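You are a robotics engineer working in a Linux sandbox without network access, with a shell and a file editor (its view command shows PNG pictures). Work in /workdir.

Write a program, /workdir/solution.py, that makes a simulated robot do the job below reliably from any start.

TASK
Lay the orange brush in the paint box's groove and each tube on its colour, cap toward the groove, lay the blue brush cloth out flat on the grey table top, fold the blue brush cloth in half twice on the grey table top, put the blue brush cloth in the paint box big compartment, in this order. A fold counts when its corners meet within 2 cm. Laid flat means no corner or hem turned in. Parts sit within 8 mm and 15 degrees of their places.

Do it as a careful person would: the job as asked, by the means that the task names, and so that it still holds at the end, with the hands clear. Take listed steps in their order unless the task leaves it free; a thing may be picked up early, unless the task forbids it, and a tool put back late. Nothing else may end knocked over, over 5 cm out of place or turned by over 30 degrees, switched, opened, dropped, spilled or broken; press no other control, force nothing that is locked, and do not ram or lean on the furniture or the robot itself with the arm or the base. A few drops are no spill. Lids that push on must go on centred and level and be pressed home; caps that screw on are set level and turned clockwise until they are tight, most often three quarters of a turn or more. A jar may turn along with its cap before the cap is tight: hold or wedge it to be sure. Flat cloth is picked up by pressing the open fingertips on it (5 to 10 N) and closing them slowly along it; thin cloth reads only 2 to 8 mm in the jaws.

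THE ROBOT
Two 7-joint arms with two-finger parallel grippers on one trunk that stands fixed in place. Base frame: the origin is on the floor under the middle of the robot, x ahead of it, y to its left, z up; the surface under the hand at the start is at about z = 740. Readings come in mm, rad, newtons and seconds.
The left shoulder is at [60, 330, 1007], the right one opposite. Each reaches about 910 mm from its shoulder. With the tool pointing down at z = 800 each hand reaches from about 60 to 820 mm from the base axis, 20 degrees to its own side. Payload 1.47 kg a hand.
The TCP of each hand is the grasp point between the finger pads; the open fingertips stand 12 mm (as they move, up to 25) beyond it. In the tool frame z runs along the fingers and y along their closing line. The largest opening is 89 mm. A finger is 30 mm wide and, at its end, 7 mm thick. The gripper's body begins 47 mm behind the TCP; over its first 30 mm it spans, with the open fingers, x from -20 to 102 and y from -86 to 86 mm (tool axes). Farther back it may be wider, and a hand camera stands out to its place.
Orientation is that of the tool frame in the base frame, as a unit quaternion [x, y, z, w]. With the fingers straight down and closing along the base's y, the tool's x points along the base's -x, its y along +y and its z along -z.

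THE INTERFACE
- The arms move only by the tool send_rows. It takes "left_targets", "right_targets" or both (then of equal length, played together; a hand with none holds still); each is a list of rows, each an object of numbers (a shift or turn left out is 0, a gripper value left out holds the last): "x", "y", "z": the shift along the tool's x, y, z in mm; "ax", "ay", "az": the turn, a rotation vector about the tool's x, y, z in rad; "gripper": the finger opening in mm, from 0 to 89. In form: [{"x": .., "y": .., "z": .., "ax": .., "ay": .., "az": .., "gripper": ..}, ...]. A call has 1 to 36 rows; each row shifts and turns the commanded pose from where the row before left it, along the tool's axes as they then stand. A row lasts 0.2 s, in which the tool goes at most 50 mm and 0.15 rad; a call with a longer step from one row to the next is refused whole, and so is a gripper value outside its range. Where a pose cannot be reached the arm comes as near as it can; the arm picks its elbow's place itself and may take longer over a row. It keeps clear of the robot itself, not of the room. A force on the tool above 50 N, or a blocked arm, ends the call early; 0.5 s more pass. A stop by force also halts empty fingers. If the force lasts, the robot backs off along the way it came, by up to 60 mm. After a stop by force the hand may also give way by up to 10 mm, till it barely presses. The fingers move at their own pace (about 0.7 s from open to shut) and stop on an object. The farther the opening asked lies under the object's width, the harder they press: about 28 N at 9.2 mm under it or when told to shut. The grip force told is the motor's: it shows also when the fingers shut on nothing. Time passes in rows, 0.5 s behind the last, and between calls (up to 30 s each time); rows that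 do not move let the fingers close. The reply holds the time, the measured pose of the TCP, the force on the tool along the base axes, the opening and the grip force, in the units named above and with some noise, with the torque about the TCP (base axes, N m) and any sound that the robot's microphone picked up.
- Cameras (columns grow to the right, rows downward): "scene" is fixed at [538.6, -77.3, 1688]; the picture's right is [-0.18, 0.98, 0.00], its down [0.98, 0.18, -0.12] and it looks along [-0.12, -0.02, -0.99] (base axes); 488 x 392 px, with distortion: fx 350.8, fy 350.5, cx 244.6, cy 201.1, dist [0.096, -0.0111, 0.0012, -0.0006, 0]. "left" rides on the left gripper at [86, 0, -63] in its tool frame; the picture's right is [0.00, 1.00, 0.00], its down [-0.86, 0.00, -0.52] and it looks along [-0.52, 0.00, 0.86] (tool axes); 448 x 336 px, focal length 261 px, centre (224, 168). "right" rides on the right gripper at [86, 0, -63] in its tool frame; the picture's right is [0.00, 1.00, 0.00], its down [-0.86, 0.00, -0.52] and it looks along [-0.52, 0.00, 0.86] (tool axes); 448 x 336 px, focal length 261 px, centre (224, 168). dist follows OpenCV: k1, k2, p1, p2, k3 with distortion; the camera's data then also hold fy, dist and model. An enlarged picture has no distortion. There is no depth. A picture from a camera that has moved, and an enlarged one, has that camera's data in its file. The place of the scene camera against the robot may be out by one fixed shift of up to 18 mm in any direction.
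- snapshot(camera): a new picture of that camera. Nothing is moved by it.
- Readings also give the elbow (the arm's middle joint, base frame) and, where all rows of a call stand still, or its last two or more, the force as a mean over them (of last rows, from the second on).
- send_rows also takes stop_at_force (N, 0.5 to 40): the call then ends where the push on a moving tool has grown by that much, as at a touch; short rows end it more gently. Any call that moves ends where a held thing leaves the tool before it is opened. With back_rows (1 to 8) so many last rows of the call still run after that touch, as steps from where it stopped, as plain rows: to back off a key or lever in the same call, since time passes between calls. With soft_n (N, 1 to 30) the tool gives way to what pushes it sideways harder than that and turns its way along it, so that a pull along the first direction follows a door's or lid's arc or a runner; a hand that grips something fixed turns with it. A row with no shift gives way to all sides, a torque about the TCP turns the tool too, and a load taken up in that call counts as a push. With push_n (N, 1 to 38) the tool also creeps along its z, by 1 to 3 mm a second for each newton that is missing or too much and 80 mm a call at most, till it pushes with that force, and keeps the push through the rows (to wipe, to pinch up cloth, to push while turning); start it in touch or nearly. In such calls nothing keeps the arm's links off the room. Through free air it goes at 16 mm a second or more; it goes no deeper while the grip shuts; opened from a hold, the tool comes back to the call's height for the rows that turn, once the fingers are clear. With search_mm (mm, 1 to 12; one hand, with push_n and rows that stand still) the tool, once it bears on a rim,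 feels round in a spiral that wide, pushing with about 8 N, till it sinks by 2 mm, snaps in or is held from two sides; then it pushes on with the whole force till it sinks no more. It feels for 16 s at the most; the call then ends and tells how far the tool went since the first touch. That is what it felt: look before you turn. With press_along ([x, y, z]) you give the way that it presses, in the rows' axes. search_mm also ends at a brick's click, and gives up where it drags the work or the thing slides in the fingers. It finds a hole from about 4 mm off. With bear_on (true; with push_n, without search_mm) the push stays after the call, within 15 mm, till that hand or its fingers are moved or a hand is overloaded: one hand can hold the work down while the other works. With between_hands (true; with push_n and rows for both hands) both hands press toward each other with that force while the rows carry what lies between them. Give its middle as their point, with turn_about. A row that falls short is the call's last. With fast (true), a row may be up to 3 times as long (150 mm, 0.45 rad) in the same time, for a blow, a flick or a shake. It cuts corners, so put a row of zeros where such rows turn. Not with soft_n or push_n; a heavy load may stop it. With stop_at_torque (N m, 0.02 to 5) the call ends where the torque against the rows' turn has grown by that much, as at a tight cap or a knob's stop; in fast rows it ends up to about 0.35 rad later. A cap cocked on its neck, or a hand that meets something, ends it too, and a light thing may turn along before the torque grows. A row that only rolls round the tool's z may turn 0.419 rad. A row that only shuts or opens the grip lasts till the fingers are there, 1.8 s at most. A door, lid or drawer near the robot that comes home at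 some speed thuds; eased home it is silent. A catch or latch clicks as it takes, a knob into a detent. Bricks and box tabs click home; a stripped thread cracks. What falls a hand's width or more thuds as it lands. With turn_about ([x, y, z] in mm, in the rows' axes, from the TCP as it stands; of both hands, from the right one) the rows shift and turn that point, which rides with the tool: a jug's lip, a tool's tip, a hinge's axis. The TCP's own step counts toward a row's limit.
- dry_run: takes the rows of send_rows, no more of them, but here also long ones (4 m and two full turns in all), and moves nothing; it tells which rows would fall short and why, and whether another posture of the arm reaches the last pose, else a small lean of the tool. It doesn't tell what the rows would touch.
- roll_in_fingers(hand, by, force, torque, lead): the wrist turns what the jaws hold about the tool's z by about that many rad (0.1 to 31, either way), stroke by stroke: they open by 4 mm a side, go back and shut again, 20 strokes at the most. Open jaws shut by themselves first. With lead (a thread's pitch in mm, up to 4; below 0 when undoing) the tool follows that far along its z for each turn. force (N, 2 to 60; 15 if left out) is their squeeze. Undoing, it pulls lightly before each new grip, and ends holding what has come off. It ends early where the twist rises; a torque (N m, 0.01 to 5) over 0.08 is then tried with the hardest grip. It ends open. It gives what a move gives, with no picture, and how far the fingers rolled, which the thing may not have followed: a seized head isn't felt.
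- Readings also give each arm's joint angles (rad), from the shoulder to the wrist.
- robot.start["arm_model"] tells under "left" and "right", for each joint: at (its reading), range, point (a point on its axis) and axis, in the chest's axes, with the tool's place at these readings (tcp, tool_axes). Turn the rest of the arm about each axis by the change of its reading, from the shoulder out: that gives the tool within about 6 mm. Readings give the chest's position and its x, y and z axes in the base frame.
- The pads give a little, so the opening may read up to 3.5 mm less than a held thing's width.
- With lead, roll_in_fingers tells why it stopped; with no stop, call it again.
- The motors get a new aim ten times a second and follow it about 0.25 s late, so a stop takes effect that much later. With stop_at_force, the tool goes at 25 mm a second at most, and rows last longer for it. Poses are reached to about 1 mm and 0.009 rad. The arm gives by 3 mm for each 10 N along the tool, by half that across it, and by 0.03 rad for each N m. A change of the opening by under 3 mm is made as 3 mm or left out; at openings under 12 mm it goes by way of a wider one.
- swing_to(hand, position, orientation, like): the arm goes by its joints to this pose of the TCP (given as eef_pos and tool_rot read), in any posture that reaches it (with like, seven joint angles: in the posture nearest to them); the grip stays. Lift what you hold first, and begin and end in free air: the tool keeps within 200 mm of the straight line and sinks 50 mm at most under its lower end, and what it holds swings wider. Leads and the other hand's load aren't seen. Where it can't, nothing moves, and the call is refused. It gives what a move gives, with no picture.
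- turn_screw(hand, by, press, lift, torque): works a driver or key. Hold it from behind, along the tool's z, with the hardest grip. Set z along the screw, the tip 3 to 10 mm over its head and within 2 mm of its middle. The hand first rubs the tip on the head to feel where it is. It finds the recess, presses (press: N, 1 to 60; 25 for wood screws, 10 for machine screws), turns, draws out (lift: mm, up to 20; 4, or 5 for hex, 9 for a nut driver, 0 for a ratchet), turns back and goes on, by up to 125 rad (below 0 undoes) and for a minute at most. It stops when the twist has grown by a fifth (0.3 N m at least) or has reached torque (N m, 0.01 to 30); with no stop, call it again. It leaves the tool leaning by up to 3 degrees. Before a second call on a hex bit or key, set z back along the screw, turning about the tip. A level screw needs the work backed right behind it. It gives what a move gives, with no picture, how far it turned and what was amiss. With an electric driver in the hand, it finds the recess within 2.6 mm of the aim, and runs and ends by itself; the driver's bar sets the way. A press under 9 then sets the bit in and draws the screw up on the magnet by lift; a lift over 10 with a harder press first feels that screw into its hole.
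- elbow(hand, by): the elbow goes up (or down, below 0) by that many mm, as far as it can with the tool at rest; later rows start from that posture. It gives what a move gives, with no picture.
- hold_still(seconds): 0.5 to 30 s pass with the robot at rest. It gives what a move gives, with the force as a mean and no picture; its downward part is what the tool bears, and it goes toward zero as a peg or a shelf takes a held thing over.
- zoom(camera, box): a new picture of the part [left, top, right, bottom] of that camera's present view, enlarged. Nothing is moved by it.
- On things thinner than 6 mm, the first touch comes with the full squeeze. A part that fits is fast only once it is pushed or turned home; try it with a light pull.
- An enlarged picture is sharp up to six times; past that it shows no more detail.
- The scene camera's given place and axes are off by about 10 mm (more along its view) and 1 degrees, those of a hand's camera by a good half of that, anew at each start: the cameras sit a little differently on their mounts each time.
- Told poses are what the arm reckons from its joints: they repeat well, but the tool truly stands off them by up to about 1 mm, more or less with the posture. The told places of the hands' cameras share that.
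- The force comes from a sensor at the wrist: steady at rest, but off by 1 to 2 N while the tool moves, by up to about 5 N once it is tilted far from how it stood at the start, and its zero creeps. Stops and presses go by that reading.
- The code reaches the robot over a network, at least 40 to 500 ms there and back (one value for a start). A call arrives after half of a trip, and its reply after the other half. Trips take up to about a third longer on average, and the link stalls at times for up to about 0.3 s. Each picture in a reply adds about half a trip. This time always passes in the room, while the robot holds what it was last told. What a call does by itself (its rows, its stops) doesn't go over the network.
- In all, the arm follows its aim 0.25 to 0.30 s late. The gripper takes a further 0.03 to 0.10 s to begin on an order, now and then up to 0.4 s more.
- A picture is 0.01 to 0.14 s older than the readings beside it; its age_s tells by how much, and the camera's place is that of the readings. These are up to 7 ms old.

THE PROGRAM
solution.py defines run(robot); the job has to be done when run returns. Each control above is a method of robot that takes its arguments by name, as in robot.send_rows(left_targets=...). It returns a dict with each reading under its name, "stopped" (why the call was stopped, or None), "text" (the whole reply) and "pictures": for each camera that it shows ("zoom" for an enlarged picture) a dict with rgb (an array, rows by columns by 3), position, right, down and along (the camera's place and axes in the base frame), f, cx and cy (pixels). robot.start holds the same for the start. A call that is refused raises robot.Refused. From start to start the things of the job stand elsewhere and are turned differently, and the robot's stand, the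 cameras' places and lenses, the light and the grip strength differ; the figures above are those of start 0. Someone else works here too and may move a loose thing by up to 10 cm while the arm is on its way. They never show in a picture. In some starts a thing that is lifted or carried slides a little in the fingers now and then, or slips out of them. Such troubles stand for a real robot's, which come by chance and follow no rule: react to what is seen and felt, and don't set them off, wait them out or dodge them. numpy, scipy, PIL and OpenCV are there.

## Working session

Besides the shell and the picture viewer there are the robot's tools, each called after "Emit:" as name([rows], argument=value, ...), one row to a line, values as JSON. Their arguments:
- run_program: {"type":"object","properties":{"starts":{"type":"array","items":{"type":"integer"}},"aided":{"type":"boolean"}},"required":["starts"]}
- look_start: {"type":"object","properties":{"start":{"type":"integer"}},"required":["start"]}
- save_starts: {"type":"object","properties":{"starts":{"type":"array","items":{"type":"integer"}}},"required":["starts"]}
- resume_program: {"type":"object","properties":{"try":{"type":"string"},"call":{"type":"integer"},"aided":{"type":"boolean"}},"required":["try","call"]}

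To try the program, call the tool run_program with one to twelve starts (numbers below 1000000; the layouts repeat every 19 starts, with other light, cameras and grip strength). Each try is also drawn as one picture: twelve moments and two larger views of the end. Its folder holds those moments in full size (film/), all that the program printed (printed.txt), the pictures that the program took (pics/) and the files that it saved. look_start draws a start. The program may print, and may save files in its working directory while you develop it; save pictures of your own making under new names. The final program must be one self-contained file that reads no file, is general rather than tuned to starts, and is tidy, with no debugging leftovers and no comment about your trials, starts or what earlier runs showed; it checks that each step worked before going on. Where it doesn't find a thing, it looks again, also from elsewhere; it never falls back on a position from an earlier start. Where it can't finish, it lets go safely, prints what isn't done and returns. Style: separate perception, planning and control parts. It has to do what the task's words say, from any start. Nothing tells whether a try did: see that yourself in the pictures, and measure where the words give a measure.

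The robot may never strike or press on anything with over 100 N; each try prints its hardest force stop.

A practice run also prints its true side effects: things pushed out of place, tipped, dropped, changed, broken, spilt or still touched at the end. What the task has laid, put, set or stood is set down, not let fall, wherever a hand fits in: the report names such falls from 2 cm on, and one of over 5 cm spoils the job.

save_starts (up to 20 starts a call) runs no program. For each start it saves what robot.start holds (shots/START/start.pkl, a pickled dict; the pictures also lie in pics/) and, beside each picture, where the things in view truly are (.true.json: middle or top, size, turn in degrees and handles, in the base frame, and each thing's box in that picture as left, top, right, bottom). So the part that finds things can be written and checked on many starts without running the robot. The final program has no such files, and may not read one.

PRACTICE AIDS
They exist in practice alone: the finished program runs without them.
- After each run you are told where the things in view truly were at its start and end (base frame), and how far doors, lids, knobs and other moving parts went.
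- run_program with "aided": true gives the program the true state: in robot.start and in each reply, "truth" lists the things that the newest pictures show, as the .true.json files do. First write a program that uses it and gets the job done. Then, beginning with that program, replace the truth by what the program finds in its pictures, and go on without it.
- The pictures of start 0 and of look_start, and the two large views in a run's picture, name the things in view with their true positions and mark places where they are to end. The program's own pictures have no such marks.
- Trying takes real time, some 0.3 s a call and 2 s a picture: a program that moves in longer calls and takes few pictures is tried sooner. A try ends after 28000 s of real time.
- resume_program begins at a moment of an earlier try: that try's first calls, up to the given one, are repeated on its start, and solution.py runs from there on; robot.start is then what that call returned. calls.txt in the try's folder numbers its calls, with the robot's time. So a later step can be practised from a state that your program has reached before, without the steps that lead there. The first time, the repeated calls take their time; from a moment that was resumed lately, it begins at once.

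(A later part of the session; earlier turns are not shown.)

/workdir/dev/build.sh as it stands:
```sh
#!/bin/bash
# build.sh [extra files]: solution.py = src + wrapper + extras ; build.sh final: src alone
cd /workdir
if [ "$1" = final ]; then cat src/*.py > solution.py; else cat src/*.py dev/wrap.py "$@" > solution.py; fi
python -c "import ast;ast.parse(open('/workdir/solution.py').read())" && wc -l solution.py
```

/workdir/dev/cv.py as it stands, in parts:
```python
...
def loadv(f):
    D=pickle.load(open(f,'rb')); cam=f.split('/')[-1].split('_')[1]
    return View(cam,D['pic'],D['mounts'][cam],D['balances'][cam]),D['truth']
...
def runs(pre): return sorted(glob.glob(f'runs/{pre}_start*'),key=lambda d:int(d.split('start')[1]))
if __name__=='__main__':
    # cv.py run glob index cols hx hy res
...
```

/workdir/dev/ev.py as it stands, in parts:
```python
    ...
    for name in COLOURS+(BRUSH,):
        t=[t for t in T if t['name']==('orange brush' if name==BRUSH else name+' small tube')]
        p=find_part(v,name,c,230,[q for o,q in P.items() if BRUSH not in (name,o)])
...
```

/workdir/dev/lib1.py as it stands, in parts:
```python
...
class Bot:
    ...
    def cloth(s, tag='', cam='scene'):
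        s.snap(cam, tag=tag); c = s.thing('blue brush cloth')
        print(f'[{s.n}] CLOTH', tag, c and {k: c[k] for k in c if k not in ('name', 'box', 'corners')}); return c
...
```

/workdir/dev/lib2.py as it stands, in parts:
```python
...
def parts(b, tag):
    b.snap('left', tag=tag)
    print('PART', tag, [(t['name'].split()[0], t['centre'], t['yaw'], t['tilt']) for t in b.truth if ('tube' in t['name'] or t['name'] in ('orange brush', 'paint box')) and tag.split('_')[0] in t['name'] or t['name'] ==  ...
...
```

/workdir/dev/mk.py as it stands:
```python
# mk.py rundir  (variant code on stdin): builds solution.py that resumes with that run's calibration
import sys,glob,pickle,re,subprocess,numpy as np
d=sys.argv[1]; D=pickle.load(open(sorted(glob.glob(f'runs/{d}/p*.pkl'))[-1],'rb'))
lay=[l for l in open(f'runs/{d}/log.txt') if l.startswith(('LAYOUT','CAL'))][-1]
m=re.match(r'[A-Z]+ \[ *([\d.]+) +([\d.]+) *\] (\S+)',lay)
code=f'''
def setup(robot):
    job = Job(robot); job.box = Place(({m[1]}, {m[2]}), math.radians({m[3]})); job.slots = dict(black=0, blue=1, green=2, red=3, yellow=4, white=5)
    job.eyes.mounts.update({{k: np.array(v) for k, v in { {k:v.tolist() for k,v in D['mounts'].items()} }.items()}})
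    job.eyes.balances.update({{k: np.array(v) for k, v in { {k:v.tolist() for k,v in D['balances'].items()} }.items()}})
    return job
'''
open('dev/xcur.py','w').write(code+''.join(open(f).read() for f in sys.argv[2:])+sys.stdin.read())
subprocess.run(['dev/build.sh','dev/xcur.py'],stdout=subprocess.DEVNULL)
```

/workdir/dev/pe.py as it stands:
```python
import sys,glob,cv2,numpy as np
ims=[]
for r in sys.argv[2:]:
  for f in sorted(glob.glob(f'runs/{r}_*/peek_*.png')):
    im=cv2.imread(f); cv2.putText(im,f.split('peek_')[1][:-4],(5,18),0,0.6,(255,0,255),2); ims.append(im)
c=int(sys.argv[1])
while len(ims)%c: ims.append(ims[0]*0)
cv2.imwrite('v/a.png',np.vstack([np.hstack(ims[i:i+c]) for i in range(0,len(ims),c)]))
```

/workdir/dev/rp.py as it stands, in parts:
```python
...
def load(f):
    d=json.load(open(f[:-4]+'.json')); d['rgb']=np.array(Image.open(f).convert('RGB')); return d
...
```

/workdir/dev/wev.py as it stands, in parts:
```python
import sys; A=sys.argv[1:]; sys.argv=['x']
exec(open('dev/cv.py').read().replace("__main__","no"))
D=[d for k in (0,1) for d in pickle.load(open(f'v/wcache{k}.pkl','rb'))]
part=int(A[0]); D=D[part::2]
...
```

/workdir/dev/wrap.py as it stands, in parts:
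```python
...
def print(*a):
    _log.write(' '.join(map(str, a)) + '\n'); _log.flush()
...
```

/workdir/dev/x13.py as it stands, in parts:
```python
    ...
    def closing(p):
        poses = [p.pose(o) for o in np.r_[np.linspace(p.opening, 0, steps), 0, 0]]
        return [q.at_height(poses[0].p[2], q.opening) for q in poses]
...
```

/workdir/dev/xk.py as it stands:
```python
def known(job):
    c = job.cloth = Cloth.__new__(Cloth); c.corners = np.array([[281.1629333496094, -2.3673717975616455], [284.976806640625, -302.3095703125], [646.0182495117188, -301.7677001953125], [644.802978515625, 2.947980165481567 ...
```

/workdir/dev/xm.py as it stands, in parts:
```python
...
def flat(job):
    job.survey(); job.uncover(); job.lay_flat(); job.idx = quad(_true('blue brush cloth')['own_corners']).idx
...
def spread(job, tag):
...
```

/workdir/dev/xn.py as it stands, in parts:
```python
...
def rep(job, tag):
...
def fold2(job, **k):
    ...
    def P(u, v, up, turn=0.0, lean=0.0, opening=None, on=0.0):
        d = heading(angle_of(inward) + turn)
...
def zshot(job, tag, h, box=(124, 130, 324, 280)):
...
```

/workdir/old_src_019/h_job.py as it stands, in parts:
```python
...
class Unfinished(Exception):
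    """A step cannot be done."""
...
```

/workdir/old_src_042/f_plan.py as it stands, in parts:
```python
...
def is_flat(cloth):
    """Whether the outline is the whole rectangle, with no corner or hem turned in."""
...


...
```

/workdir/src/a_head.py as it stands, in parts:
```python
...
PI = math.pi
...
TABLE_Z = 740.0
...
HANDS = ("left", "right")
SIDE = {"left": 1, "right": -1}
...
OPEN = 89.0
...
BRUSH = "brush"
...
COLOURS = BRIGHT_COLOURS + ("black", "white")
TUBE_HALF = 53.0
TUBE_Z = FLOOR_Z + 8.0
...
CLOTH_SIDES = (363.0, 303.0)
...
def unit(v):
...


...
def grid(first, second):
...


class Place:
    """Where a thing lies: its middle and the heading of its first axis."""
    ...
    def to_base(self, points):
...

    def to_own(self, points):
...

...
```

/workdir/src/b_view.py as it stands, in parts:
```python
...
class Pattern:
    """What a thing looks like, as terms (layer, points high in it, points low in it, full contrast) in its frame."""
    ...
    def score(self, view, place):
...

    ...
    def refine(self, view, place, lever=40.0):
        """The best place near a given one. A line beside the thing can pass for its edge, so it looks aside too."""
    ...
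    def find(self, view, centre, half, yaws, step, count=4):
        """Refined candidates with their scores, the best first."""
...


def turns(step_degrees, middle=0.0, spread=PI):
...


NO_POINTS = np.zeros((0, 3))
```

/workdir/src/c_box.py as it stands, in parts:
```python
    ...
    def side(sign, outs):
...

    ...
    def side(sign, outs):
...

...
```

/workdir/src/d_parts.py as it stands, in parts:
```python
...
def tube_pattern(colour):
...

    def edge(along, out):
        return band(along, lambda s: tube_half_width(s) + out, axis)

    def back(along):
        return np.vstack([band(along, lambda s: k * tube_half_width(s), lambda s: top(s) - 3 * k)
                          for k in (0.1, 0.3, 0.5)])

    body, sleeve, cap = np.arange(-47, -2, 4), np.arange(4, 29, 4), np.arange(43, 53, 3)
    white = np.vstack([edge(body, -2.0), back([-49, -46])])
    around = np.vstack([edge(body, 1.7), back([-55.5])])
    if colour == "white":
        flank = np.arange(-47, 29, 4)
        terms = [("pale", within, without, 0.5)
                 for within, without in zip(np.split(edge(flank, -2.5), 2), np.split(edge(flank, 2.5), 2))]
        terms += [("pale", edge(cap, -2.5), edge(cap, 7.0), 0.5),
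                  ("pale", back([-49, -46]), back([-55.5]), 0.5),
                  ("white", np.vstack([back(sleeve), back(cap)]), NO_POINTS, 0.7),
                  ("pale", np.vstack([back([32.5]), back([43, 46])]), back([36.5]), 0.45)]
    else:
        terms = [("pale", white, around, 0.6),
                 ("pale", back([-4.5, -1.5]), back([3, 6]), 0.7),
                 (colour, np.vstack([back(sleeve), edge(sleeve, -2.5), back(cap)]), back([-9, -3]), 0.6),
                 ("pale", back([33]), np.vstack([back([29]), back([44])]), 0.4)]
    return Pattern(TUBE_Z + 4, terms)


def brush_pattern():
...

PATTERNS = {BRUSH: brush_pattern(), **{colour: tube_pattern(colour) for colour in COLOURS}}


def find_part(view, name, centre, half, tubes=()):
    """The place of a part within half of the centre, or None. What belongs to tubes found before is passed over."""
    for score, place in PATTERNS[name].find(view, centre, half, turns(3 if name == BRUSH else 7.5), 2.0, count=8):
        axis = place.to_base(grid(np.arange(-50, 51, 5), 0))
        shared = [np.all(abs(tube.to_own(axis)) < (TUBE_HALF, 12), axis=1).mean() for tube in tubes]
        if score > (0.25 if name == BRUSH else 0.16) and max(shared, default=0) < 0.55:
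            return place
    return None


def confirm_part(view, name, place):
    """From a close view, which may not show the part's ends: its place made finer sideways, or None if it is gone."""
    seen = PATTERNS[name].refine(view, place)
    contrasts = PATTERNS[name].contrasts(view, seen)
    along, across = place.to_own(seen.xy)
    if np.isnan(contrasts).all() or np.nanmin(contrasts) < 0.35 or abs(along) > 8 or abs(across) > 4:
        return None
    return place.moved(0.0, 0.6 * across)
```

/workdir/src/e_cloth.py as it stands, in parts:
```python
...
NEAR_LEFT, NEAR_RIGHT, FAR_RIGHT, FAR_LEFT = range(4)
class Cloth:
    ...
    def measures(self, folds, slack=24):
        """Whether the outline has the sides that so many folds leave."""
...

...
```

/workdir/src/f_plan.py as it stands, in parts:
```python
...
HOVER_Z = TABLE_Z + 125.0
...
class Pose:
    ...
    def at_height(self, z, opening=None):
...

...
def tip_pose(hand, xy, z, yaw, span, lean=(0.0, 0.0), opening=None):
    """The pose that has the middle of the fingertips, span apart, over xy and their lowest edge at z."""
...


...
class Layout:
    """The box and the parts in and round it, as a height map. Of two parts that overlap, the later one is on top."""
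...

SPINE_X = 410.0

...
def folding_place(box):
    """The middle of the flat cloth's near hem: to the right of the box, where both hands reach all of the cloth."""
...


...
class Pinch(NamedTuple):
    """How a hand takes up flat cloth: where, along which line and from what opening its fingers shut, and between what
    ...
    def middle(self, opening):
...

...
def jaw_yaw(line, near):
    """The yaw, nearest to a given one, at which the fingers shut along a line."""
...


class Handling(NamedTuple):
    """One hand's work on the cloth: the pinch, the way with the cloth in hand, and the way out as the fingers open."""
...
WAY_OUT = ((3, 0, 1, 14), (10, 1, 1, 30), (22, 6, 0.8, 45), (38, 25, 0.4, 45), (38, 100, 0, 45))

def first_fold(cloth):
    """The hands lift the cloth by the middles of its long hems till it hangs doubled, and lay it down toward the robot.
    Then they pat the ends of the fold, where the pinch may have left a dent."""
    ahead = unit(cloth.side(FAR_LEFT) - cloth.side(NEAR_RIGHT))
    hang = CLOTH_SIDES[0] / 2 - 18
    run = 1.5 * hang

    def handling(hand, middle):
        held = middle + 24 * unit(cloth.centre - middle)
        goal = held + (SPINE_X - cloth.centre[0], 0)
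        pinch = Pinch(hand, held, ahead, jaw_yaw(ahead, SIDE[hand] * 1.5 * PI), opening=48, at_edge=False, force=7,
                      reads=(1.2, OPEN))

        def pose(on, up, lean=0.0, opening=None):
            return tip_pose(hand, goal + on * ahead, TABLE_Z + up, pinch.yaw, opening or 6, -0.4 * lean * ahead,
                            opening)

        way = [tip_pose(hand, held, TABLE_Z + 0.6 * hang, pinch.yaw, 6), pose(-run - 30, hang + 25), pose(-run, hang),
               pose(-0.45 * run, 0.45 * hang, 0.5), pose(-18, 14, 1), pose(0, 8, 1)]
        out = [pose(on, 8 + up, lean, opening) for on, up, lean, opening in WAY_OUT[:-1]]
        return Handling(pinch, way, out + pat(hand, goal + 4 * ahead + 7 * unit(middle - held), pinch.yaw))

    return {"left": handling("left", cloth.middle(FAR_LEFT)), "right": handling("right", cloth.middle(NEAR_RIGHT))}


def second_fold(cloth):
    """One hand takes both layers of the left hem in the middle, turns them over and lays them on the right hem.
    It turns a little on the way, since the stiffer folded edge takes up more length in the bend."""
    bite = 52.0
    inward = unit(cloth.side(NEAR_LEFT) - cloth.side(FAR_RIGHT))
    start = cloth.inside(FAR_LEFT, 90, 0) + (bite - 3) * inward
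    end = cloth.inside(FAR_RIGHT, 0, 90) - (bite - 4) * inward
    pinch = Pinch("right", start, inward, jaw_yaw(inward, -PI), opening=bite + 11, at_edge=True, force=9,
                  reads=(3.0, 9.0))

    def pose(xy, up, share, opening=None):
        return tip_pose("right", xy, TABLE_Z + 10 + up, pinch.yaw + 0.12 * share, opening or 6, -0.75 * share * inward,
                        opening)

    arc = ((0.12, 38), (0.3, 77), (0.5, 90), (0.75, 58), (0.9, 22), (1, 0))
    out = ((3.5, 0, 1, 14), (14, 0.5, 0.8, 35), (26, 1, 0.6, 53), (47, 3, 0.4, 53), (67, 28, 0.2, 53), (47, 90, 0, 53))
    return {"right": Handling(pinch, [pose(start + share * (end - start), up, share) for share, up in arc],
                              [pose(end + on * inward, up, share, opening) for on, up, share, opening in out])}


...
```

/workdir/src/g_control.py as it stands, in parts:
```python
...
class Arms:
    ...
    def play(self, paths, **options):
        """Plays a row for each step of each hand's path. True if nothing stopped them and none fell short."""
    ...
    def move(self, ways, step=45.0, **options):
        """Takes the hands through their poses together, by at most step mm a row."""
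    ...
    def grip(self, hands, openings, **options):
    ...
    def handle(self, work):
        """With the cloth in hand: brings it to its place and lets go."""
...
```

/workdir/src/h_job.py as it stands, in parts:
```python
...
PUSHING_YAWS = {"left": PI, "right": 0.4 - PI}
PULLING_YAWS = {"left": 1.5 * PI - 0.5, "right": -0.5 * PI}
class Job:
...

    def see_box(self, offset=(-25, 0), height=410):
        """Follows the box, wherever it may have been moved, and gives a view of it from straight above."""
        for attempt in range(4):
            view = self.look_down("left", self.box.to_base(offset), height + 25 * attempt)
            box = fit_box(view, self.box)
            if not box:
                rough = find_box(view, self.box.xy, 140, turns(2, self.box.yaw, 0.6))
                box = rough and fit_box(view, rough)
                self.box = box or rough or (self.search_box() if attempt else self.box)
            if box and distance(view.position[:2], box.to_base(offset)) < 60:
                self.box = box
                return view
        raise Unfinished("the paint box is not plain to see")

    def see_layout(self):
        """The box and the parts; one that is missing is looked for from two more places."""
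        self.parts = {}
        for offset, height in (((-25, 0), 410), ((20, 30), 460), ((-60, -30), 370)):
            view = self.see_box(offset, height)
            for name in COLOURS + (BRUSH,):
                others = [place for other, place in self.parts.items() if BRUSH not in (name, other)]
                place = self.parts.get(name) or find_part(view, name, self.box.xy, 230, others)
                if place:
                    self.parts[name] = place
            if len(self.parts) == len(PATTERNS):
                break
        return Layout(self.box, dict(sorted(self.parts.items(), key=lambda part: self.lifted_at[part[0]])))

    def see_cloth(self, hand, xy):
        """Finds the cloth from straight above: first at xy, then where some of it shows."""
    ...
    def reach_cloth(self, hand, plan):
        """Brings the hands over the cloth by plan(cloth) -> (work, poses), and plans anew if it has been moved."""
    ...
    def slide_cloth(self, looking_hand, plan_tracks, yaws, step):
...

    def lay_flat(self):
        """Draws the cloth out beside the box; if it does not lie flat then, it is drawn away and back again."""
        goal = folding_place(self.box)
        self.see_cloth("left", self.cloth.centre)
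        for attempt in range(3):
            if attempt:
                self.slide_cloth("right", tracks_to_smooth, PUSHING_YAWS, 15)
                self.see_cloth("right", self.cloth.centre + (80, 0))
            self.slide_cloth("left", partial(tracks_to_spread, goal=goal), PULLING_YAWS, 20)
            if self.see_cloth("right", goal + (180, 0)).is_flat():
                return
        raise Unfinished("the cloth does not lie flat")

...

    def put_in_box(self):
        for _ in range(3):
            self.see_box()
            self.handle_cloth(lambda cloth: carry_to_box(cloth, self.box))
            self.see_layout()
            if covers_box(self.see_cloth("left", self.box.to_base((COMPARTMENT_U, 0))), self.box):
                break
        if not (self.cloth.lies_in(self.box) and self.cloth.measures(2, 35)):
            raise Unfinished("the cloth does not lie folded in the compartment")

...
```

```bash
cd /workdir && cat >> dev/wrep.py <<'EOF'
print('low true'); 
for r in sorted([r for r in rows if r[0]>0],key=lambda r:r[0])[:14]: print(f'{r[0]:.2f} {r[1]:.2f}',r[2],r[5].round(),r[6],r[3])
print('high false')
for r in sorted(rows,key=lambda r:-r[1])[:14]: print(f'{r[0]:.2f} {r[1]:.2f}',r[2],r[4][0].round(),round(math.degrees(r[4][1])),r[4][2],round(r[4][4],2))
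EOF
python dev/wrep.py | tail -30
```

```text
low true
0.11 0.05 041_start201/p243 [474. 298.] -8 [1.21 0.43 2.33 0.67 1.4  0.7 ]
0.12 0.02 041_start201/p172 [474. 298.] -8 [1.36 0.38 2.4  0.7  1.4  0.91]
0.14 0.02 041_start201/p222 [474. 298.] -8 [1.27 0.42 2.56 0.84 1.38 0.82]
0.14 0.04 041_start201/p264 [474. 298.] -8 [1.33 0.41 2.42 0.75 1.4  0.96]
0.14 0.04 041_start201/p141 [474. 298.] -8 [1.24 0.46 2.33 0.74 1.36 0.9 ]
0.15 0.02 041_start201/p109 [474. 298.] -8 [1.29 0.46 2.01 0.77 1.41 0.88]
0.15 0.05 041_start201/p201 [474. 298.] -8 [1.25 0.44 2.43 0.82 1.4  0.9 ]
0.24 0.02 055_start348/p093 [324. 289.] 0 [0.6  0.95 1.77 1.85 1.43 0.98]
0.26 0.03 041_start201/p094 [474. 298.] -7 [1.2  0.56 2.59 1.6  1.36 0.97]
0.26 0.11 041_start203/p090 [425. 291.] 8 [2.88 1.45 1.57 0.5  1.41 1.02]
0.26 0.08 041_start203/p072 [427. 292.] 9 [2.87 1.32 1.17 0.6  1.42 1.  ]
0.27 0.10 041_start203/p137 [425. 291.] 9 [2.86 1.45 1.45 0.49 1.41 1.19]
0.29 0.03 041_start201/p249 [474. 298.] -8 [1.32 0.62 2.76 1.51 1.33 1.04]
0.29 0.11 041_start203/p114 [425. 291.] 9 [2.75 1.53 1.52 0.56 1.41 1.04]
high false
0.71 0.38 043_start312/p184 [305. 304.] -72 [0.87 0.91 1.77 1.73 1.34 1.99] 0.33
0.72 0.33 039_start4/p198_l [309. 214.] -87 [2.07 0.5  1.71 2.46 1.33 1.6 ] 0.48
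0.72 0.31 039_start4/p132_l [289. 107.] 96 [1.63 0.48 1.49 2.93 1.29 2.36] 0.52
0.77 0.30 048_start330/p094 [330. 286.] -180 [0.97 1.43 1.4  0.81 1.22 1.43] 0.0
0.74 0.29 041_start201/p068 [553. 253.] 138 [1.67 1.6  1.58 2.41 1.41 0.46] 0.0
0.72 0.29 039_start4/p044_l [548. 242.] 94 [1.05 1.51 1.19 0.97 1.27 1.04] 0.0
0.42 0.29 041_start203/p208 [387. 290.] -172 [0.79 2.41 1.33 1.81 1.43 0.7 ] 0.0
0.67 0.28 039_start14/p122_ [337. 290.] -176 [1.1  1.85 1.6  0.62 1.38 1.2 ] 0.0
0.69 0.28 040_start14/p175_ [337. 287.] -178 [1.58 2.22 2.04 0.42 1.33 1.74] 0.0
0.74 0.27 044_start314/p122 [335. 286.] -177 [1.73 1.12 1.65 0.55 1.34 1.44] 0.0
0.73 0.27 055_start346/p203 [309. 107.] 86 [0.41 2.22 1.25 2.28 1.26 2.87] 0.52
0.75 0.26 043_start312/p122 [289. 197.] 91 [1.66 0.38 1.41 3.39 1.4  2.87] 0.52
0.58 0.26 043_start313/p188 [311. 107.] 84 [0.47 1.07 1.42 2.58 1.34 3.76] 0.52
0.48 0.26 041_start203/p164 [405. 292.] -169 [0.94 2.15 1.39 2.59 1.43 0.51] 0.0
```

```bash
cd /workdir && export OMP_NUM_THREADS=1; python - <<'EOF'
import sys; sys.argv=['x']
exec(open('dev/cv.py').read().replace("__main__","no"))
D=[d for k in (0,1) for d in pickle.load(open(f'v/wcache{k}.pkl','rb'))]
S={n:[] for n in COLOURS[:-1]+(BRUSH,)}
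for d in D:
    v,T=loadv(d['f'])
    for n in COLOURS[:-1]:
        S[n].append((PATTERNS[n].score(v,Place(*d['others'][n])) if n in d['others'] else 0,d['f'][5:22]))
    t=[t for t in T or [] if t['name']=='orange brush']
    if t:
        S[BRUSH].append((max(PATTERNS[BRUSH].score(v,PATTERNS[BRUSH].refine(v,Place(t[0]['centre'][:2],math.radians(t[0]['yaw'])+f))) for f in (0,PI)),d['f'][5:22]))
for n,s in S.items(): print(n,np.percentile([x[0] for x in s],[0,1,3,10,50]).round(2),[f'{a:.2f} {b}' for a,b in sorted(s)[:3]])
EOF
```

```text
red [0.   0.58 0.61 0.67 0.77] ['0.00 041_start203/p160', '0.00 041_start203/p164', '0.47 043_start309/p110']
blue [0.31 0.48 0.58 0.63 0.74] ['0.31 040_start0/p109_l', '0.38 040_start0/p130_l', '0.40 039_start6/p107_l']
green [0.31 0.36 0.39 0.43 0.57] ['0.31 054_start334/p137', '0.31 054_start334/p066', '0.33 054_start334/p052']
yellow [0.45 0.5  0.52 0.55 0.7 ] ['0.45 040_start0/p088_l', '0.49 055_start360/p060', '0.49 055_start360/p103']
black [0.25 0.47 0.55 0.64 0.75] ['0.25 039_start6/p101_l', '0.40 054_start334/p052', '0.41 039_start6/p097_l']
brush [0.   0.09 0.29 0.46 0.65] ['0.00 041_start201/p081', '0.00 041_start201/p109', '0.00 041_start201/p094']
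```

```bash
cd /workdir && cp -r src old_src_055 && python - <<'EOF'
def sub(f,a,b):
    s=open(f).read(); assert s.count(a)==1,(f,a,s.count(a)); open(f,'w').write(s.replace(a,b))
f='src/d_parts.py'
s=open(f).read()
sub(f,s[s.index('    body, sleeve, cap = np.arange'):s.index('    return Pattern(TUBE_Z + 4, terms)')],'''    body, sleeve, cap = np.arange(-47, -2, 4), np.arange(4, 29, 4), np.arange(43, 53, 3)
    tail, behind = back([-49, -46]), back([-55.5])
    if colour == "white":
        within, without = (np.split(edge(np.r_[body, sleeve], out), 2) for out in (-2.5, 2.5))
        terms = [("pale", within[0], without[0], 0.5),
                 ("pale", within[1], without[1], 0.5),
                 ("pale", edge(cap, -2.5), edge(cap, 7.0), 0.5),
                 ("pale", tail, behind, 0.5),
                 ("white", np.vstack([back(sleeve), back(cap)]), NO_POINTS, 0.7),
                 ("pale", back([32.5, 43, 46]), back([36.5]), 0.45)]
    else:
        terms = [("pale", np.vstack([edge(body, -2.0), tail]), np.vstack([edge(body, 1.7), behind]), 0.6),
                 ("pale", back([-4.5, -1.5]), back([3, 6]), 0.7),
                 (colour, np.vstack([back(sleeve), edge(sleeve, -2.5), back(cap)]), back([-9, -3]), 0.6),
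                 ("pale", back([33]), back([29, 44]), 0.4)]
''')
s=open(f).read()
sub(f,s[s.index('PATTERNS = {BRUSH'):s.index('def confirm_part')],'''PATTERNS = {BRUSH: brush_pattern(), **{colour: tube_pattern(colour) for colour in COLOURS}}
LEAST_SCORES = {**dict.fromkeys(COLOURS, 0.16), "white": 0.1, BRUSH: 0.25}
SURE_SCORE = 0.3


def find_part(view, name, centre, half, tubes=()):
    """The likeliest (score, place) of a part within half of the centre. Lying across other tubes counts against it."""
    found = [(0.0, None)]
    for score, place in PATTERNS[name].find(view, centre, half, turns(3 if name == BRUSH else 7.5), 2.0, count=8):
        axis = place.to_base(grid(np.arange(-50, 51, 5), 0))
        shared = [np.all(abs(tube.to_own(axis)) < (TUBE_HALF, 12), axis=1).mean() for tube in tubes]
        if score > LEAST_SCORES[name] and max(shared, default=0) < 0.55:
            found.append((score * (1 - 0.7 * sum(shared)), place))
    return max(found, key=lambda found: found[0])


''')
f='src/h_job.py'
s=open(f).read()
sub(f,s[s.index('        """The box and the parts; one that'):s.index('        return Layout(self.box, dict(sorted')],'''        """The box and the parts; one that is missing or doubtful is looked for from two more places."""
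        self.parts, scores = {}, dict.fromkeys(COLOURS + (BRUSH,), 0.0)
        for offset, height in (((-25, 0), 425), ((20, 30), 470), ((-70, -20), 400)):
            view = self.see_box(offset, height)
            for name in [name for name, score in scores.items() if score < SURE_SCORE]:
                others = [place for other, place in self.parts.items() if BRUSH not in (name, other) and other != name]
                score, place = find_part(view, name, self.box.xy, 230, others)
                if score > scores[name]:
                    scores[name], self.parts[name] = score, place
            if min(scores.values()) >= SURE_SCORE:
                break
''')
sub(f,'def see_box(self, offset=(-25, 0), height=410):','def see_box(self, offset=(-25, 0), height=425):')
EOF
grep -n "find_part" dev/*.py | cut -c1-80
```

```text
dev/ev.py:13:        p=find_part(v,name,c,230,[q for o,q in P.items() if BRUSH n
dev/wcache.py:15:        p=find_part(v,name,c,230,list(P.values()))
```

```bash
cd /workdir && cat > dev/sub.py <<'EOF'
def sub(f,a,b):
    f='/workdir/src/'+f; s=open(f).read(); assert s.count(a)==1,(f,a,s.count(a)); open(f,'w').write(s.replace(a,b))
def between(f,a,b,new):
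    f='/workdir/src/'+f; s=open(f).read(); assert s.count(a)==1,(f,a,s.count(a)); i=s.index(a); j=s.index(b,i); open(f,'w').write(s[:i]+new+s[j:])
EOF
python - <<'EOF'
exec(open('/workdir/dev/sub.py').read())
between('h_job.py','    def lay_flat(self):','    def put_in_box','''    def spread(self):
        goal = folding_place(self.box)
        self.slide_cloth("left", partial(tracks_to_spread, goal=goal), PULLING_YAWS, 20)
        self.see_cloth("right", goal + (180, 0))

    def smooth(self):
        """Draws the cloth away and back again till it lies flat."""
        for _ in range(3):
            if self.cloth.is_flat():
                return
            self.slide_cloth("right", tracks_to_smooth, PUSHING_YAWS, 15)
            self.see_cloth("right", self.cloth.centre + (80, 0))
            self.spread()
        if not self.cloth.is_flat():
            raise Unfinished("the cloth does not lie flat")

    def lay_flat(self):
        self.see_cloth("left", self.cloth.centre)
        self.spread()
        self.smooth()

    def handle_cloth(self, plan_work, from_flat=False):
        """Does plan_work(cloth) -> {hand: handling}; a pinch that fails is tried again, and harder."""
        def plan(cloth):
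            work = plan_work(cloth)
            return work, {hand: w.pinch.pose(w.pinch.opening).at_height(HOVER_Z, OPEN) for hand, w in work.items()}

        for harder in range(4):
            if from_flat:
                self.smooth()
            work = self.reach_cloth("right", plan)
            if self.arms.pinch({hand: w.pinch for hand, w in work.items()}, harder):
                return self.arms.handle(work)
            self.see_cloth("right", self.cloth.centre)
        raise Unfinished("the fingers get no hold of the cloth")

    def fold(self, plan_work, folds, shift):
        """Makes one more fold, which shifts the cloth's middle by about so much; again if it has stayed as it was."""
        for _ in range(3):
            self.handle_cloth(plan_work, from_flat=folds == 1)
            if self.see_cloth("right", self.cloth.centre + shift).measures(folds):
                return
            if not self.cloth.measures(folds - 1):
                break
        raise Unfinished("the fold has not come out true")

''')
between('f_plan.py','def first_fold(cloth):','def second_fold','''def first_fold(cloth):
    """The hands lift the cloth by the middles of its long hems till it hangs doubled, and lay it down toward the robot.
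    The pinch is wide, since a short stretch of the cloth is too stiff to rise in a clean ridge."""
    opening = 64.0
    ahead = unit(cloth.side(FAR_LEFT) - cloth.side(NEAR_RIGHT))
    hang = (CLOTH_SIDES[0] - opening) / 2 + 6
    run = 1.5 * hang

    def handling(hand, middle):
        held = middle + 24 * unit(cloth.centre - middle)
        goal = held + (SPINE_X - cloth.centre[0], 0)
        pinch = Pinch(hand, held, ahead, jaw_yaw(ahead, SIDE[hand] * 1.5 * PI), opening, at_edge=False, force=7,
                      reads=(1.8, OPEN))

        def pose(on, up, lean=0.0, opening=None):
            return tip_pose(hand, goal + on * ahead, TABLE_Z + up, pinch.yaw, opening or 6, -0.4 * lean * ahead,
                            opening)

        way = [tip_pose(hand, held, TABLE_Z + 0.6 * hang, pinch.yaw, 6), pose(-run - 30, hang + 25), pose(-run, hang),
               pose(-0.45 * run, 0.45 * hang, 0.5), pose(-18, 14, 1), pose(0, 8, 1)]
        return Handling(pinch, way, [pose(on, 8 + up, lean, opening) for on, up, lean, opening in WAY_OUT])

    return {"left": handling("left", cloth.middle(FAR_LEFT)), "right": handling("right", cloth.middle(NEAR_RIGHT))}


''')
sub('f_plan.py','SPINE_X = 410.0','SPINE_X = 418.0')
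EOF
python - <<'EOF'
import glob,re,numpy as np
L=[]
for f in glob.glob('/workdir/runs/04[348]_*/log.txt')+glob.glob('/workdir/runs/039_*/log.txt')+glob.glob('/workdir/runs/041_*/log.txt'):
    T=open(f).read().split('\n')
    for i,l in enumerate(T):
        if l.startswith('CLOTH') and 'right see_cloth-lay_flat' in T[i-1]:
            m=re.search(r'len \[(.*?)\] gaps \[(.*?)\] area (\S+)',l); L.append([*map(float,m[1].split()),max(map(float,m[2].split())),float(m[3])])
L=np.array(L); print(len(L)); print(np.percentile(L,[0,5,50,95,100],axis=0).round(2))
EOF
python dev/mk.py 055_start348 dev/xn.py dev/xk.py <<'EOF'
def experiment(robot):
    job = known(setup(robot)); A = job.arms; work = first_fold(job.cloth)
    def both(tag):
        for h in HANDS: zshot(job, f'{tag}{h[0]}', h, (104, 120, 344, 300))
    A.pinch({h: w.pinch for h, w in work.items()}, 0); both('a')
    A.move({h: w.way for h, w in work.items()}, 14); both('c')
    A.move({h: w.out[:2] for h, w in work.items()}, 12); both('d')
    A.move({h: w.out[2:4] for h, w in work.items()}, 12); both('e')
    A.move({h: w.out[4:] for h, w in work.items()}, 12)
    job.see_cloth('right', job.cloth.centre + (30, 0)); rep(job, 'f1'); fold2(job)
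EOF
```

```text
37
[[296.7  360.2  299.8  360.7    3.2    0.96]
 [297.46 360.52 300.38 361.46   3.48   0.96]
 [301.9  362.9  304.4  363.8    4.1    0.96]
 [304.52 364.54 307.02 365.52   5.02   0.98]
 [304.8  364.8  307.5  365.6    5.3    0.98]]
```

Emit:
resume_program(try="055_start348", call=151, aided=true)

```text
start 348: the program ran to its end; ended at 451 s after 37 calls; force stops 0; side effects: none; picture: runs/060_start348/film.png
truly, at the start (base frame, mm): white small tube middle [548.0, 246.0, 754.0], turned -90.0 degrees; yellow small tube middle [444.0, 114.0, 754.0], turned 90.0 degrees; red small tube middle [548.0, 115.0, 754.0], turned 90.0 degrees; green small tube middle [444.0, 246.0, 754.0], turned -90.0 degrees; blue small tube middle [496.0, 114.0, 754.0], turned 90.0 degrees; black small tube middle [496.0, 246.0, 754.0], turned -90.0 degrees; blue brush cloth middle [738.0, 120.0, 745.0], its own corners [[575.0, 291.0, 748.0], [542.0, 3.0, 741.0], [900.0, -44.0, 741.0], [925.0, 257.0, 741.0]], 100% lying open; grey table top top [573.0, -270.0, 740.0], turned 90.0 degrees; paint box big compartment top [512.0, 180.0, 746.0], turned -90.0 degrees; canvas key middle [493.0, 419.0, 759.0], turned -180.0 degrees; canvas key middle [441.0, 419.0, 759.0], turned -180.0 degrees; canvas key middle [389.0, 419.0, 759.0], turned -180.0 degrees; canvas key middle [493.0, 499.0, 759.0], turned -180.0 degrees; canvas key middle [441.0, 499.0, 759.0], turned -180.0 degrees; key rest middle [415.0, 455.0, 748.0], turned -90.0 degrees; canvas key middle [389.0, 499.0, 759.0], turned -180.0 degrees
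truly, at the end (base frame, mm): white small tube middle [322.0, 291.0, 754.0], turned -1.0 degrees; yellow small tube middle [325.0, 245.0, 754.0], turned -1.0 degrees; red small tube middle [324.0, 203.0, 754.0], turned 0.0 degrees; green small tube middle [323.0, 160.0, 754.0], turned 0.0 degrees; blue small tube middle [323.0, 113.0, 754.0], turned -2.0 degrees; black small tube middle [322.0, 77.0, 754.0], turned 4.0 degrees; orange brush middle [397.0, 179.0, 752.0], turned -90.0 degrees; blue brush cloth middle [480.0, -229.0, 751.0], its own corners [[557.0, -302.0, 745.0], [508.0, -245.0, 741.0], [573.0, -307.0, 741.0], [555.0, -310.0, 743.0]], 27% lying open; grey table top top [573.0, -270.0, 740.0], turned 90.0 degrees; paint box big compartment top [512.0, 180.0, 746.0], turned -90.0 degrees; canvas key middle [337.0, 499.0, 759.0], turned -180.0 degrees; canvas key middle [389.0, 499.0, 759.0], turned -180.0 degrees; canvas key middle [441.0, 499.0, 759.0], turned -180.0 degrees; canvas key middle [337.0, 419.0, 759.0], turned -180.0 degrees; canvas key middle [389.0, 419.0, 759.0], turned -180.0 degrees; key rest middle [415.0, 455.0, 748.0], turned -90.0 degrees
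```

```bash
cd /workdir && grep -E "RES|PINCH|TRUE|CLOTH|CRASH" runs/060_start348/log.txt; python dev/pe.py 4 060
```

```text
PINCH left 0 2.4
PINCH right 0 2.4
CLOTH [[402, -10], [412, -304], [564, -308], [578, -10]] len [294.2 152.5 298.5 176.3] gaps [0.3 1.4 2.3 3.6] area 0.459 True
TRUE  [[577, -14, 741], [507, -245, 741], [564, -308, 741], [576, -13, 742]] 769.0 0.5 {'03': (1, 2), '12': (85, 85)}
RES f1 -70,-231,0 -13,-294,0 -1,1,1 max 295 len [294, 153, 298, 176] top 769.0 0.5
PINCH right 0 6.0
CLOTH [[392, -158], [386, -310], [575, -308], [578, -155]] len [151.8 189.2 152.9 186.3] gaps [ 6.5 17.8  3.6  4. ] area 0.254 True
TRUE  [[557, -302, 745], [508, -245, 741], [573, -307, 741], [555, -310, 743]] 776.0 0.27 {'01': (75, 75), '02': (17, 17), '03': (8, 8), '12': (90, 90), '13': (80, 80), '23': (18, 18)}
RES f2 {} 65,-62,0 47,-65,2 49,-57,4 max 90 len [152, 189, 153, 186] top 776.0 0.27
```

View /workdir/v/a.png

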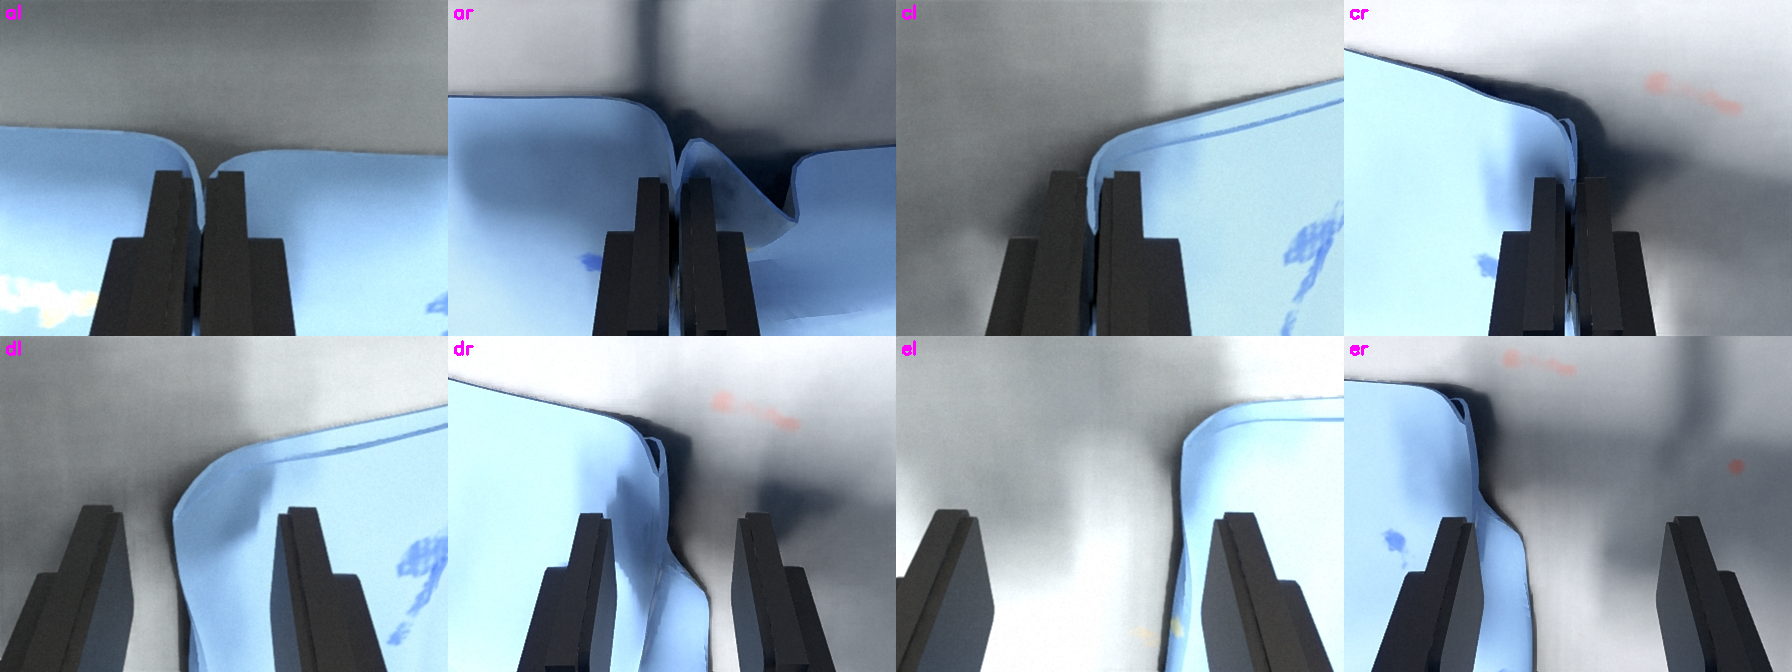

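```bash
cd /workdir && grep -E "^\[[1-5]\]" runs/060_start348/log.txt | cut -c1-200; python dev/mk.py 055_start348 dev/xn.py dev/xk.py <<'EOF'
def experiment(robot):
    job = known(setup(robot)); A = job.arms; work = first_fold(job.cloth); P = {h: w.pinch for h, w in work.items()}
    print('RES', robot.start['text'].replace('\n', ' | ')[:900])
    def both(tag):
        for h in HANDS: zshot(job, f'{h[0]}{tag}', h, (64, 90, 384, 330))
    both('a')
EOF
```

```text
[1] t=377.1 move/pinch/experiment l [462.5, -24.5, 797.5] F=[0.6, 0.0, 0.2] o=63.6 j=[0.1 0.6 0.7] r [465.4, -278.2, 798.4] F=[-0.1, 0.4, 0.2] o=64.0 j=[-0.   0.1  0.1]
[2] t=378.4 move/pinch/experiment l [462.8, -23.9, 766.7] F=[0.2, 0.1, 0.1] o=63.6 j=[0.2 0.6 0.6] r [465.4, -277.7, 767.4] F=[0.0, 0.3, 0.2] o=64.0 j=[0.  0.2 0.1]
[3] t=380.1 grip/pinch/experiment l [463.5, -24.4, 761.8] F=[-0.9, 2.2, 7.9] o=64.4 j=[0.2 0.6 0.6] r [466.1, -277.5, 761.5] F=[-1.6, 0.8, 8.9] o=64.8 j=[0.  0.2 0.1]
[4] t=389.4 pinch/experiment/run l [464.2, -25.6, 766.8] F=[-0.8, 0.4, 8.1] o=5.2 j=[0.2 0.6 0.6] r [468.2, -277.2, 766.8] F=[1.3, 0.0, 6.8] o=5.6 j=[0.  0.2 0.1]
[5] t=391.1 move/pinch/experiment l [462.8, -23.8, 777.1] F=[0.1, -0.5, -0.1] o=2.4 j=[0.2 0.6 0.6] r [465.3, -277.5, 777.8] F=[-0.1, 0.8, 0.2] o=2.4 j=[0.  0.2 0.1]
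```

Emit:
resume_program(try="060_start348", call=154, aided=true)

```text
start 348: the program ran to its end; ended at 381 s after 2 calls; force stops 0; side effects: brush cloth is still touched; picture: runs/061_start348/film.png
truly, at the start (base frame, mm): white small tube middle [548.0, 246.0, 754.0], turned -90.0 degrees; yellow small tube middle [444.0, 114.0, 754.0], turned 90.0 degrees; red small tube middle [548.0, 115.0, 754.0], turned 90.0 degrees; green small tube middle [444.0, 246.0, 754.0], turned -90.0 degrees; blue small tube middle [496.0, 114.0, 754.0], turned 90.0 degrees; black small tube middle [496.0, 246.0, 754.0], turned -90.0 degrees; blue brush cloth middle [738.0, 120.0, 745.0], its own corners [[575.0, 291.0, 748.0], [542.0, 3.0, 741.0], [900.0, -44.0, 741.0], [925.0, 257.0, 741.0]], 100% lying open; grey table top top [573.0, -270.0, 740.0], turned 90.0 degrees; paint box big compartment top [512.0, 180.0, 746.0], turned -90.0 degrees; canvas key middle [493.0, 419.0, 759.0], turned -180.0 degrees; canvas key middle [441.0, 419.0, 759.0], turned -180.0 degrees; canvas key middle [389.0, 419.0, 759.0], turned -180.0 degrees; canvas key middle [493.0, 499.0, 759.0], turned -180.0 degrees; canvas key middle [441.0, 499.0, 759.0], turned -180.0 degrees; key rest middle [415.0, 455.0, 748.0], turned -90.0 degrees; canvas key middle [389.0, 499.0, 759.0], turned -180.0 degrees
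truly, at the end (base frame, mm): white small tube middle [322.0, 291.0, 754.0], turned -1.0 degrees; yellow small tube middle [325.0, 245.0, 754.0], turned -1.0 degrees; red small tube middle [324.0, 203.0, 754.0], turned 0.0 degrees; blue small tube middle [323.0, 113.0, 754.0], turned -2.0 degrees; black small tube middle [322.0, 77.0, 754.0], turned 4.0 degrees; orange brush middle [397.0, 179.0, 752.0], turned -90.0 degrees; blue brush cloth middle [468.0, -155.0, 741.0], its own corners [[281.0, -4.0, 741.0], [284.0, -304.0, 741.0], [645.0, -302.0, 741.0], [643.0, -1.0, 741.0]], 100% lying open; grey table top top [573.0, -270.0, 740.0], turned 90.0 degrees; paint box big compartment top [512.0, 180.0, 746.0], turned -90.0 degrees; paint box middle [438.0, 180.0, 753.0], turned -90.0 degrees; yellow t-shirt middle [644.0, -430.0, 775.0], its own corners (two of the hem, then the upper outer ends) [[564.0, -425.0, 742.0], [639.0, -407.0, 741.0], [661.0, -528.0, 741.0], [583.0, -357.0, 743.0]], the middle of its top edge [736.0, -482.0, 742.0], 17% lying open; folded t-shirt middle [394.0, -688.0, 750.0], turned -91.0 degrees; folded t-shirt middle [385.0, -693.0, 771.0], turned -89.0 degrees; canvas key middle [441.0, 419.0, 759.0], turned -180.0 degrees; canvas key middle [493.0, 419.0, 759.0], turned -180.0 degrees
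```

```bash
cd /workdir && grep -E "RES|CRASH" runs/061_start348/log.txt; sed -n 150,160p runs/060_start348/calls.txt | tr '\n' ';'; python dev/pe.py 2 061
```

```text
RES time_s: 380.1 | left_eef_pos: [463.4, -24.4, 762.0] | left_tool_rot: [0.706, 0.708, 0.002, -0.002] | left_wrist_force: [-0.9, 2.2, 7.9] | left_mean force: [-0.48, 1.46, 4.98] | left_ft_torque: [0.04, 0.16, 0.0] | left_opening: 64.4 | left_finger_force: 1.9 | left_joint angles: [0.161, 0.63, 0.602, 1.937, -0.524, 0.738, 2.646] | left_elbow: [260.0, 267.1, 1218.0] | right_eef_pos: [466.0, -277.6, 761.3] | right_tool_rot: [0.709, -0.705, -0.001, 0.0] | right_wrist_force: [-1.6, 0.8, 8.9] | right_mean force: [-0.93, 0.44, 5.19] | right_ft_torque: [-0.12, 0.13, 0.0] | right_opening: 64.8 | right_finger_force: 2.4 | right_joint angles: [0.01, 0.218, 0.112, 2.471, -0.051, 0.457, 1.73] | right_elbow: [174.0, -322.8, 1281.8] | left joints allow a turn about the tool's z of: [6.109, -1.396] | right joints allow a turn about the tool's z of: [1.396, -5.585] | chest position: [-0.4, 0.3, 1006.9] | c
150 375.4 s snapshot;151 375.6 s snapshot;152 377.1 s send_rows;153 378.4 s send_rows;154 380.1 s send_rows;155 389.4 s send_rows;156 391.1 s send_rows;157 391.2 s zoom;158 391.4 s zoom;159 397.1 s send_rows;160 403.9 s send_rows;
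```

View /workdir/v/a.png

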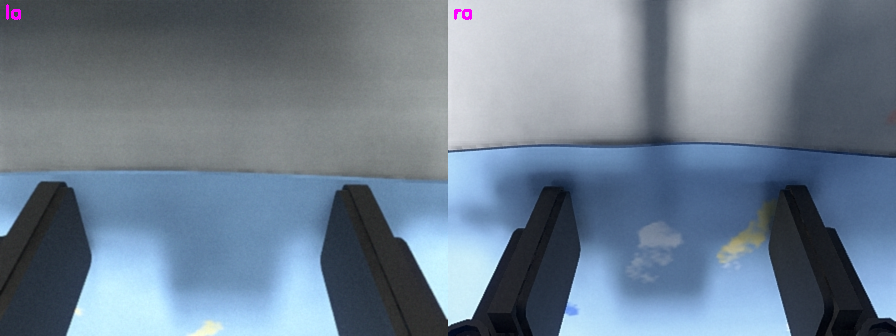

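```bash
cd /workdir && python dev/mk.py 055_start348 dev/xn.py dev/xk.py <<'EOF'
def experiment(robot):
    job = known(setup(robot)); A = job.arms; work = first_fold(job.cloth); P = {h: w.pinch for h, w in work.items()}
    def both(tag):
        print('RES', tag, A.reading['time_s'], [(A.opening(h), A.reading[h + '_finger_force']) for h in HANDS])
        for h in HANDS: zshot(job, f'{h[0]}{tag}', h, (64, 90, 384, 330))
    A.play({h: p.closing()[:8] for h, p in P.items()}, push_n=7); both('a')
    for tag in 'bcd':
        A.grip(P, [0], push_n=7); both(tag)
EOF
```

```text
(no output)
```

Emit:
resume_program(try="060_start348", call=154)

```text
start 348: the program ran to its end; ended at 393 s after 12 calls; force stops 0; side effects: brush cloth is still touched; picture: runs/062_start348/film.png
truly, at the start (base frame, mm): white small tube middle [548.0, 246.0, 754.0], turned -90.0 degrees; yellow small tube middle [444.0, 114.0, 754.0], turned 90.0 degrees; red small tube middle [548.0, 115.0, 754.0], turned 90.0 degrees; green small tube middle [444.0, 246.0, 754.0], turned -90.0 degrees; blue small tube middle [496.0, 114.0, 754.0], turned 90.0 degrees; black small tube middle [496.0, 246.0, 754.0], turned -90.0 degrees; blue brush cloth middle [738.0, 120.0, 745.0], its own corners [[575.0, 291.0, 748.0], [542.0, 3.0, 741.0], [900.0, -44.0, 741.0], [925.0, 257.0, 741.0]], 100% lying open; grey table top top [573.0, -270.0, 740.0], turned 90.0 degrees; paint box big compartment top [512.0, 180.0, 746.0], turned -90.0 degrees; canvas key middle [493.0, 419.0, 759.0], turned -180.0 degrees; canvas key middle [441.0, 419.0, 759.0], turned -180.0 degrees; canvas key middle [389.0, 419.0, 759.0], turned -180.0 degrees; canvas key middle [493.0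, 499.0, 759.0], turned -180.0 degrees; canvas key middle [441.0, 499.0, 759.0], turned -180.0 degrees; key rest middle [415.0, 455.0, 748.0], turned -90.0 degrees; canvas key middle [389.0, 499.0, 759.0], turned -180.0 degrees
truly, at the end (base frame, mm): white small tube middle [322.0, 291.0, 754.0], turned -1.0 degrees; yellow small tube middle [325.0, 245.0, 754.0], turned -1.0 degrees; red small tube middle [324.0, 203.0, 754.0], turned 0.0 degrees; blue small tube middle [323.0, 113.0, 754.0], turned -2.0 degrees; black small tube middle [322.0, 77.0, 754.0], turned 4.0 degrees; orange brush middle [397.0, 179.0, 752.0], turned -90.0 degrees; blue brush cloth middle [467.0, -156.0, 742.0], its own corners [[307.0, 0.0, 741.0], [308.0, -303.0, 741.0], [617.0, -307.0, 741.0], [622.0, -5.0, 741.0]], 90% lying open; grey table top top [573.0, -270.0, 740.0], turned 90.0 degrees; paint box big compartment top [512.0, 180.0, 746.0], turned -90.0 degrees; paint box middle [438.0, 180.0, 753.0], turned -90.0 degrees; yellow t-shirt middle [644.0, -430.0, 775.0], its own corners (two of the hem, then the upper outer ends) [[564.0, -425.0, 742.0], [639.0, -407.0, 741.0], [661.0, -528.0, 741.0], [583.0, -357.0, 743.0]], the middle of its top edge [736.0, -482.0, 742.0], 17% lying open; folded t-shirt middle [394.0, -688.0, 750.0], turned -91.0 degrees; folded t-shirt middle [385.0, -693.0, 771.0], turned -89.0 degrees; canvas key middle [441.0, 419.0, 759.0], turned -180.0 degrees; canvas key middle [493.0, 419.0, 759.0], turned -180.0 degrees
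```

```bash
cd /workdir && grep -E "RES|CRASH" runs/062_start348/log.txt; python dev/pe.py 4 062
```

```text
RES a 384.0 [(5.2, 2.1), (5.6, 3.8)]
RES b 390.3 [(5.2, 2.8), (5.6, 3.5)]
RES c 391.6 [(5.2, 2.8), (5.6, 3.5)]
RES d 392.9 [(5.2, 3.1), (5.6, 2.7)]
```

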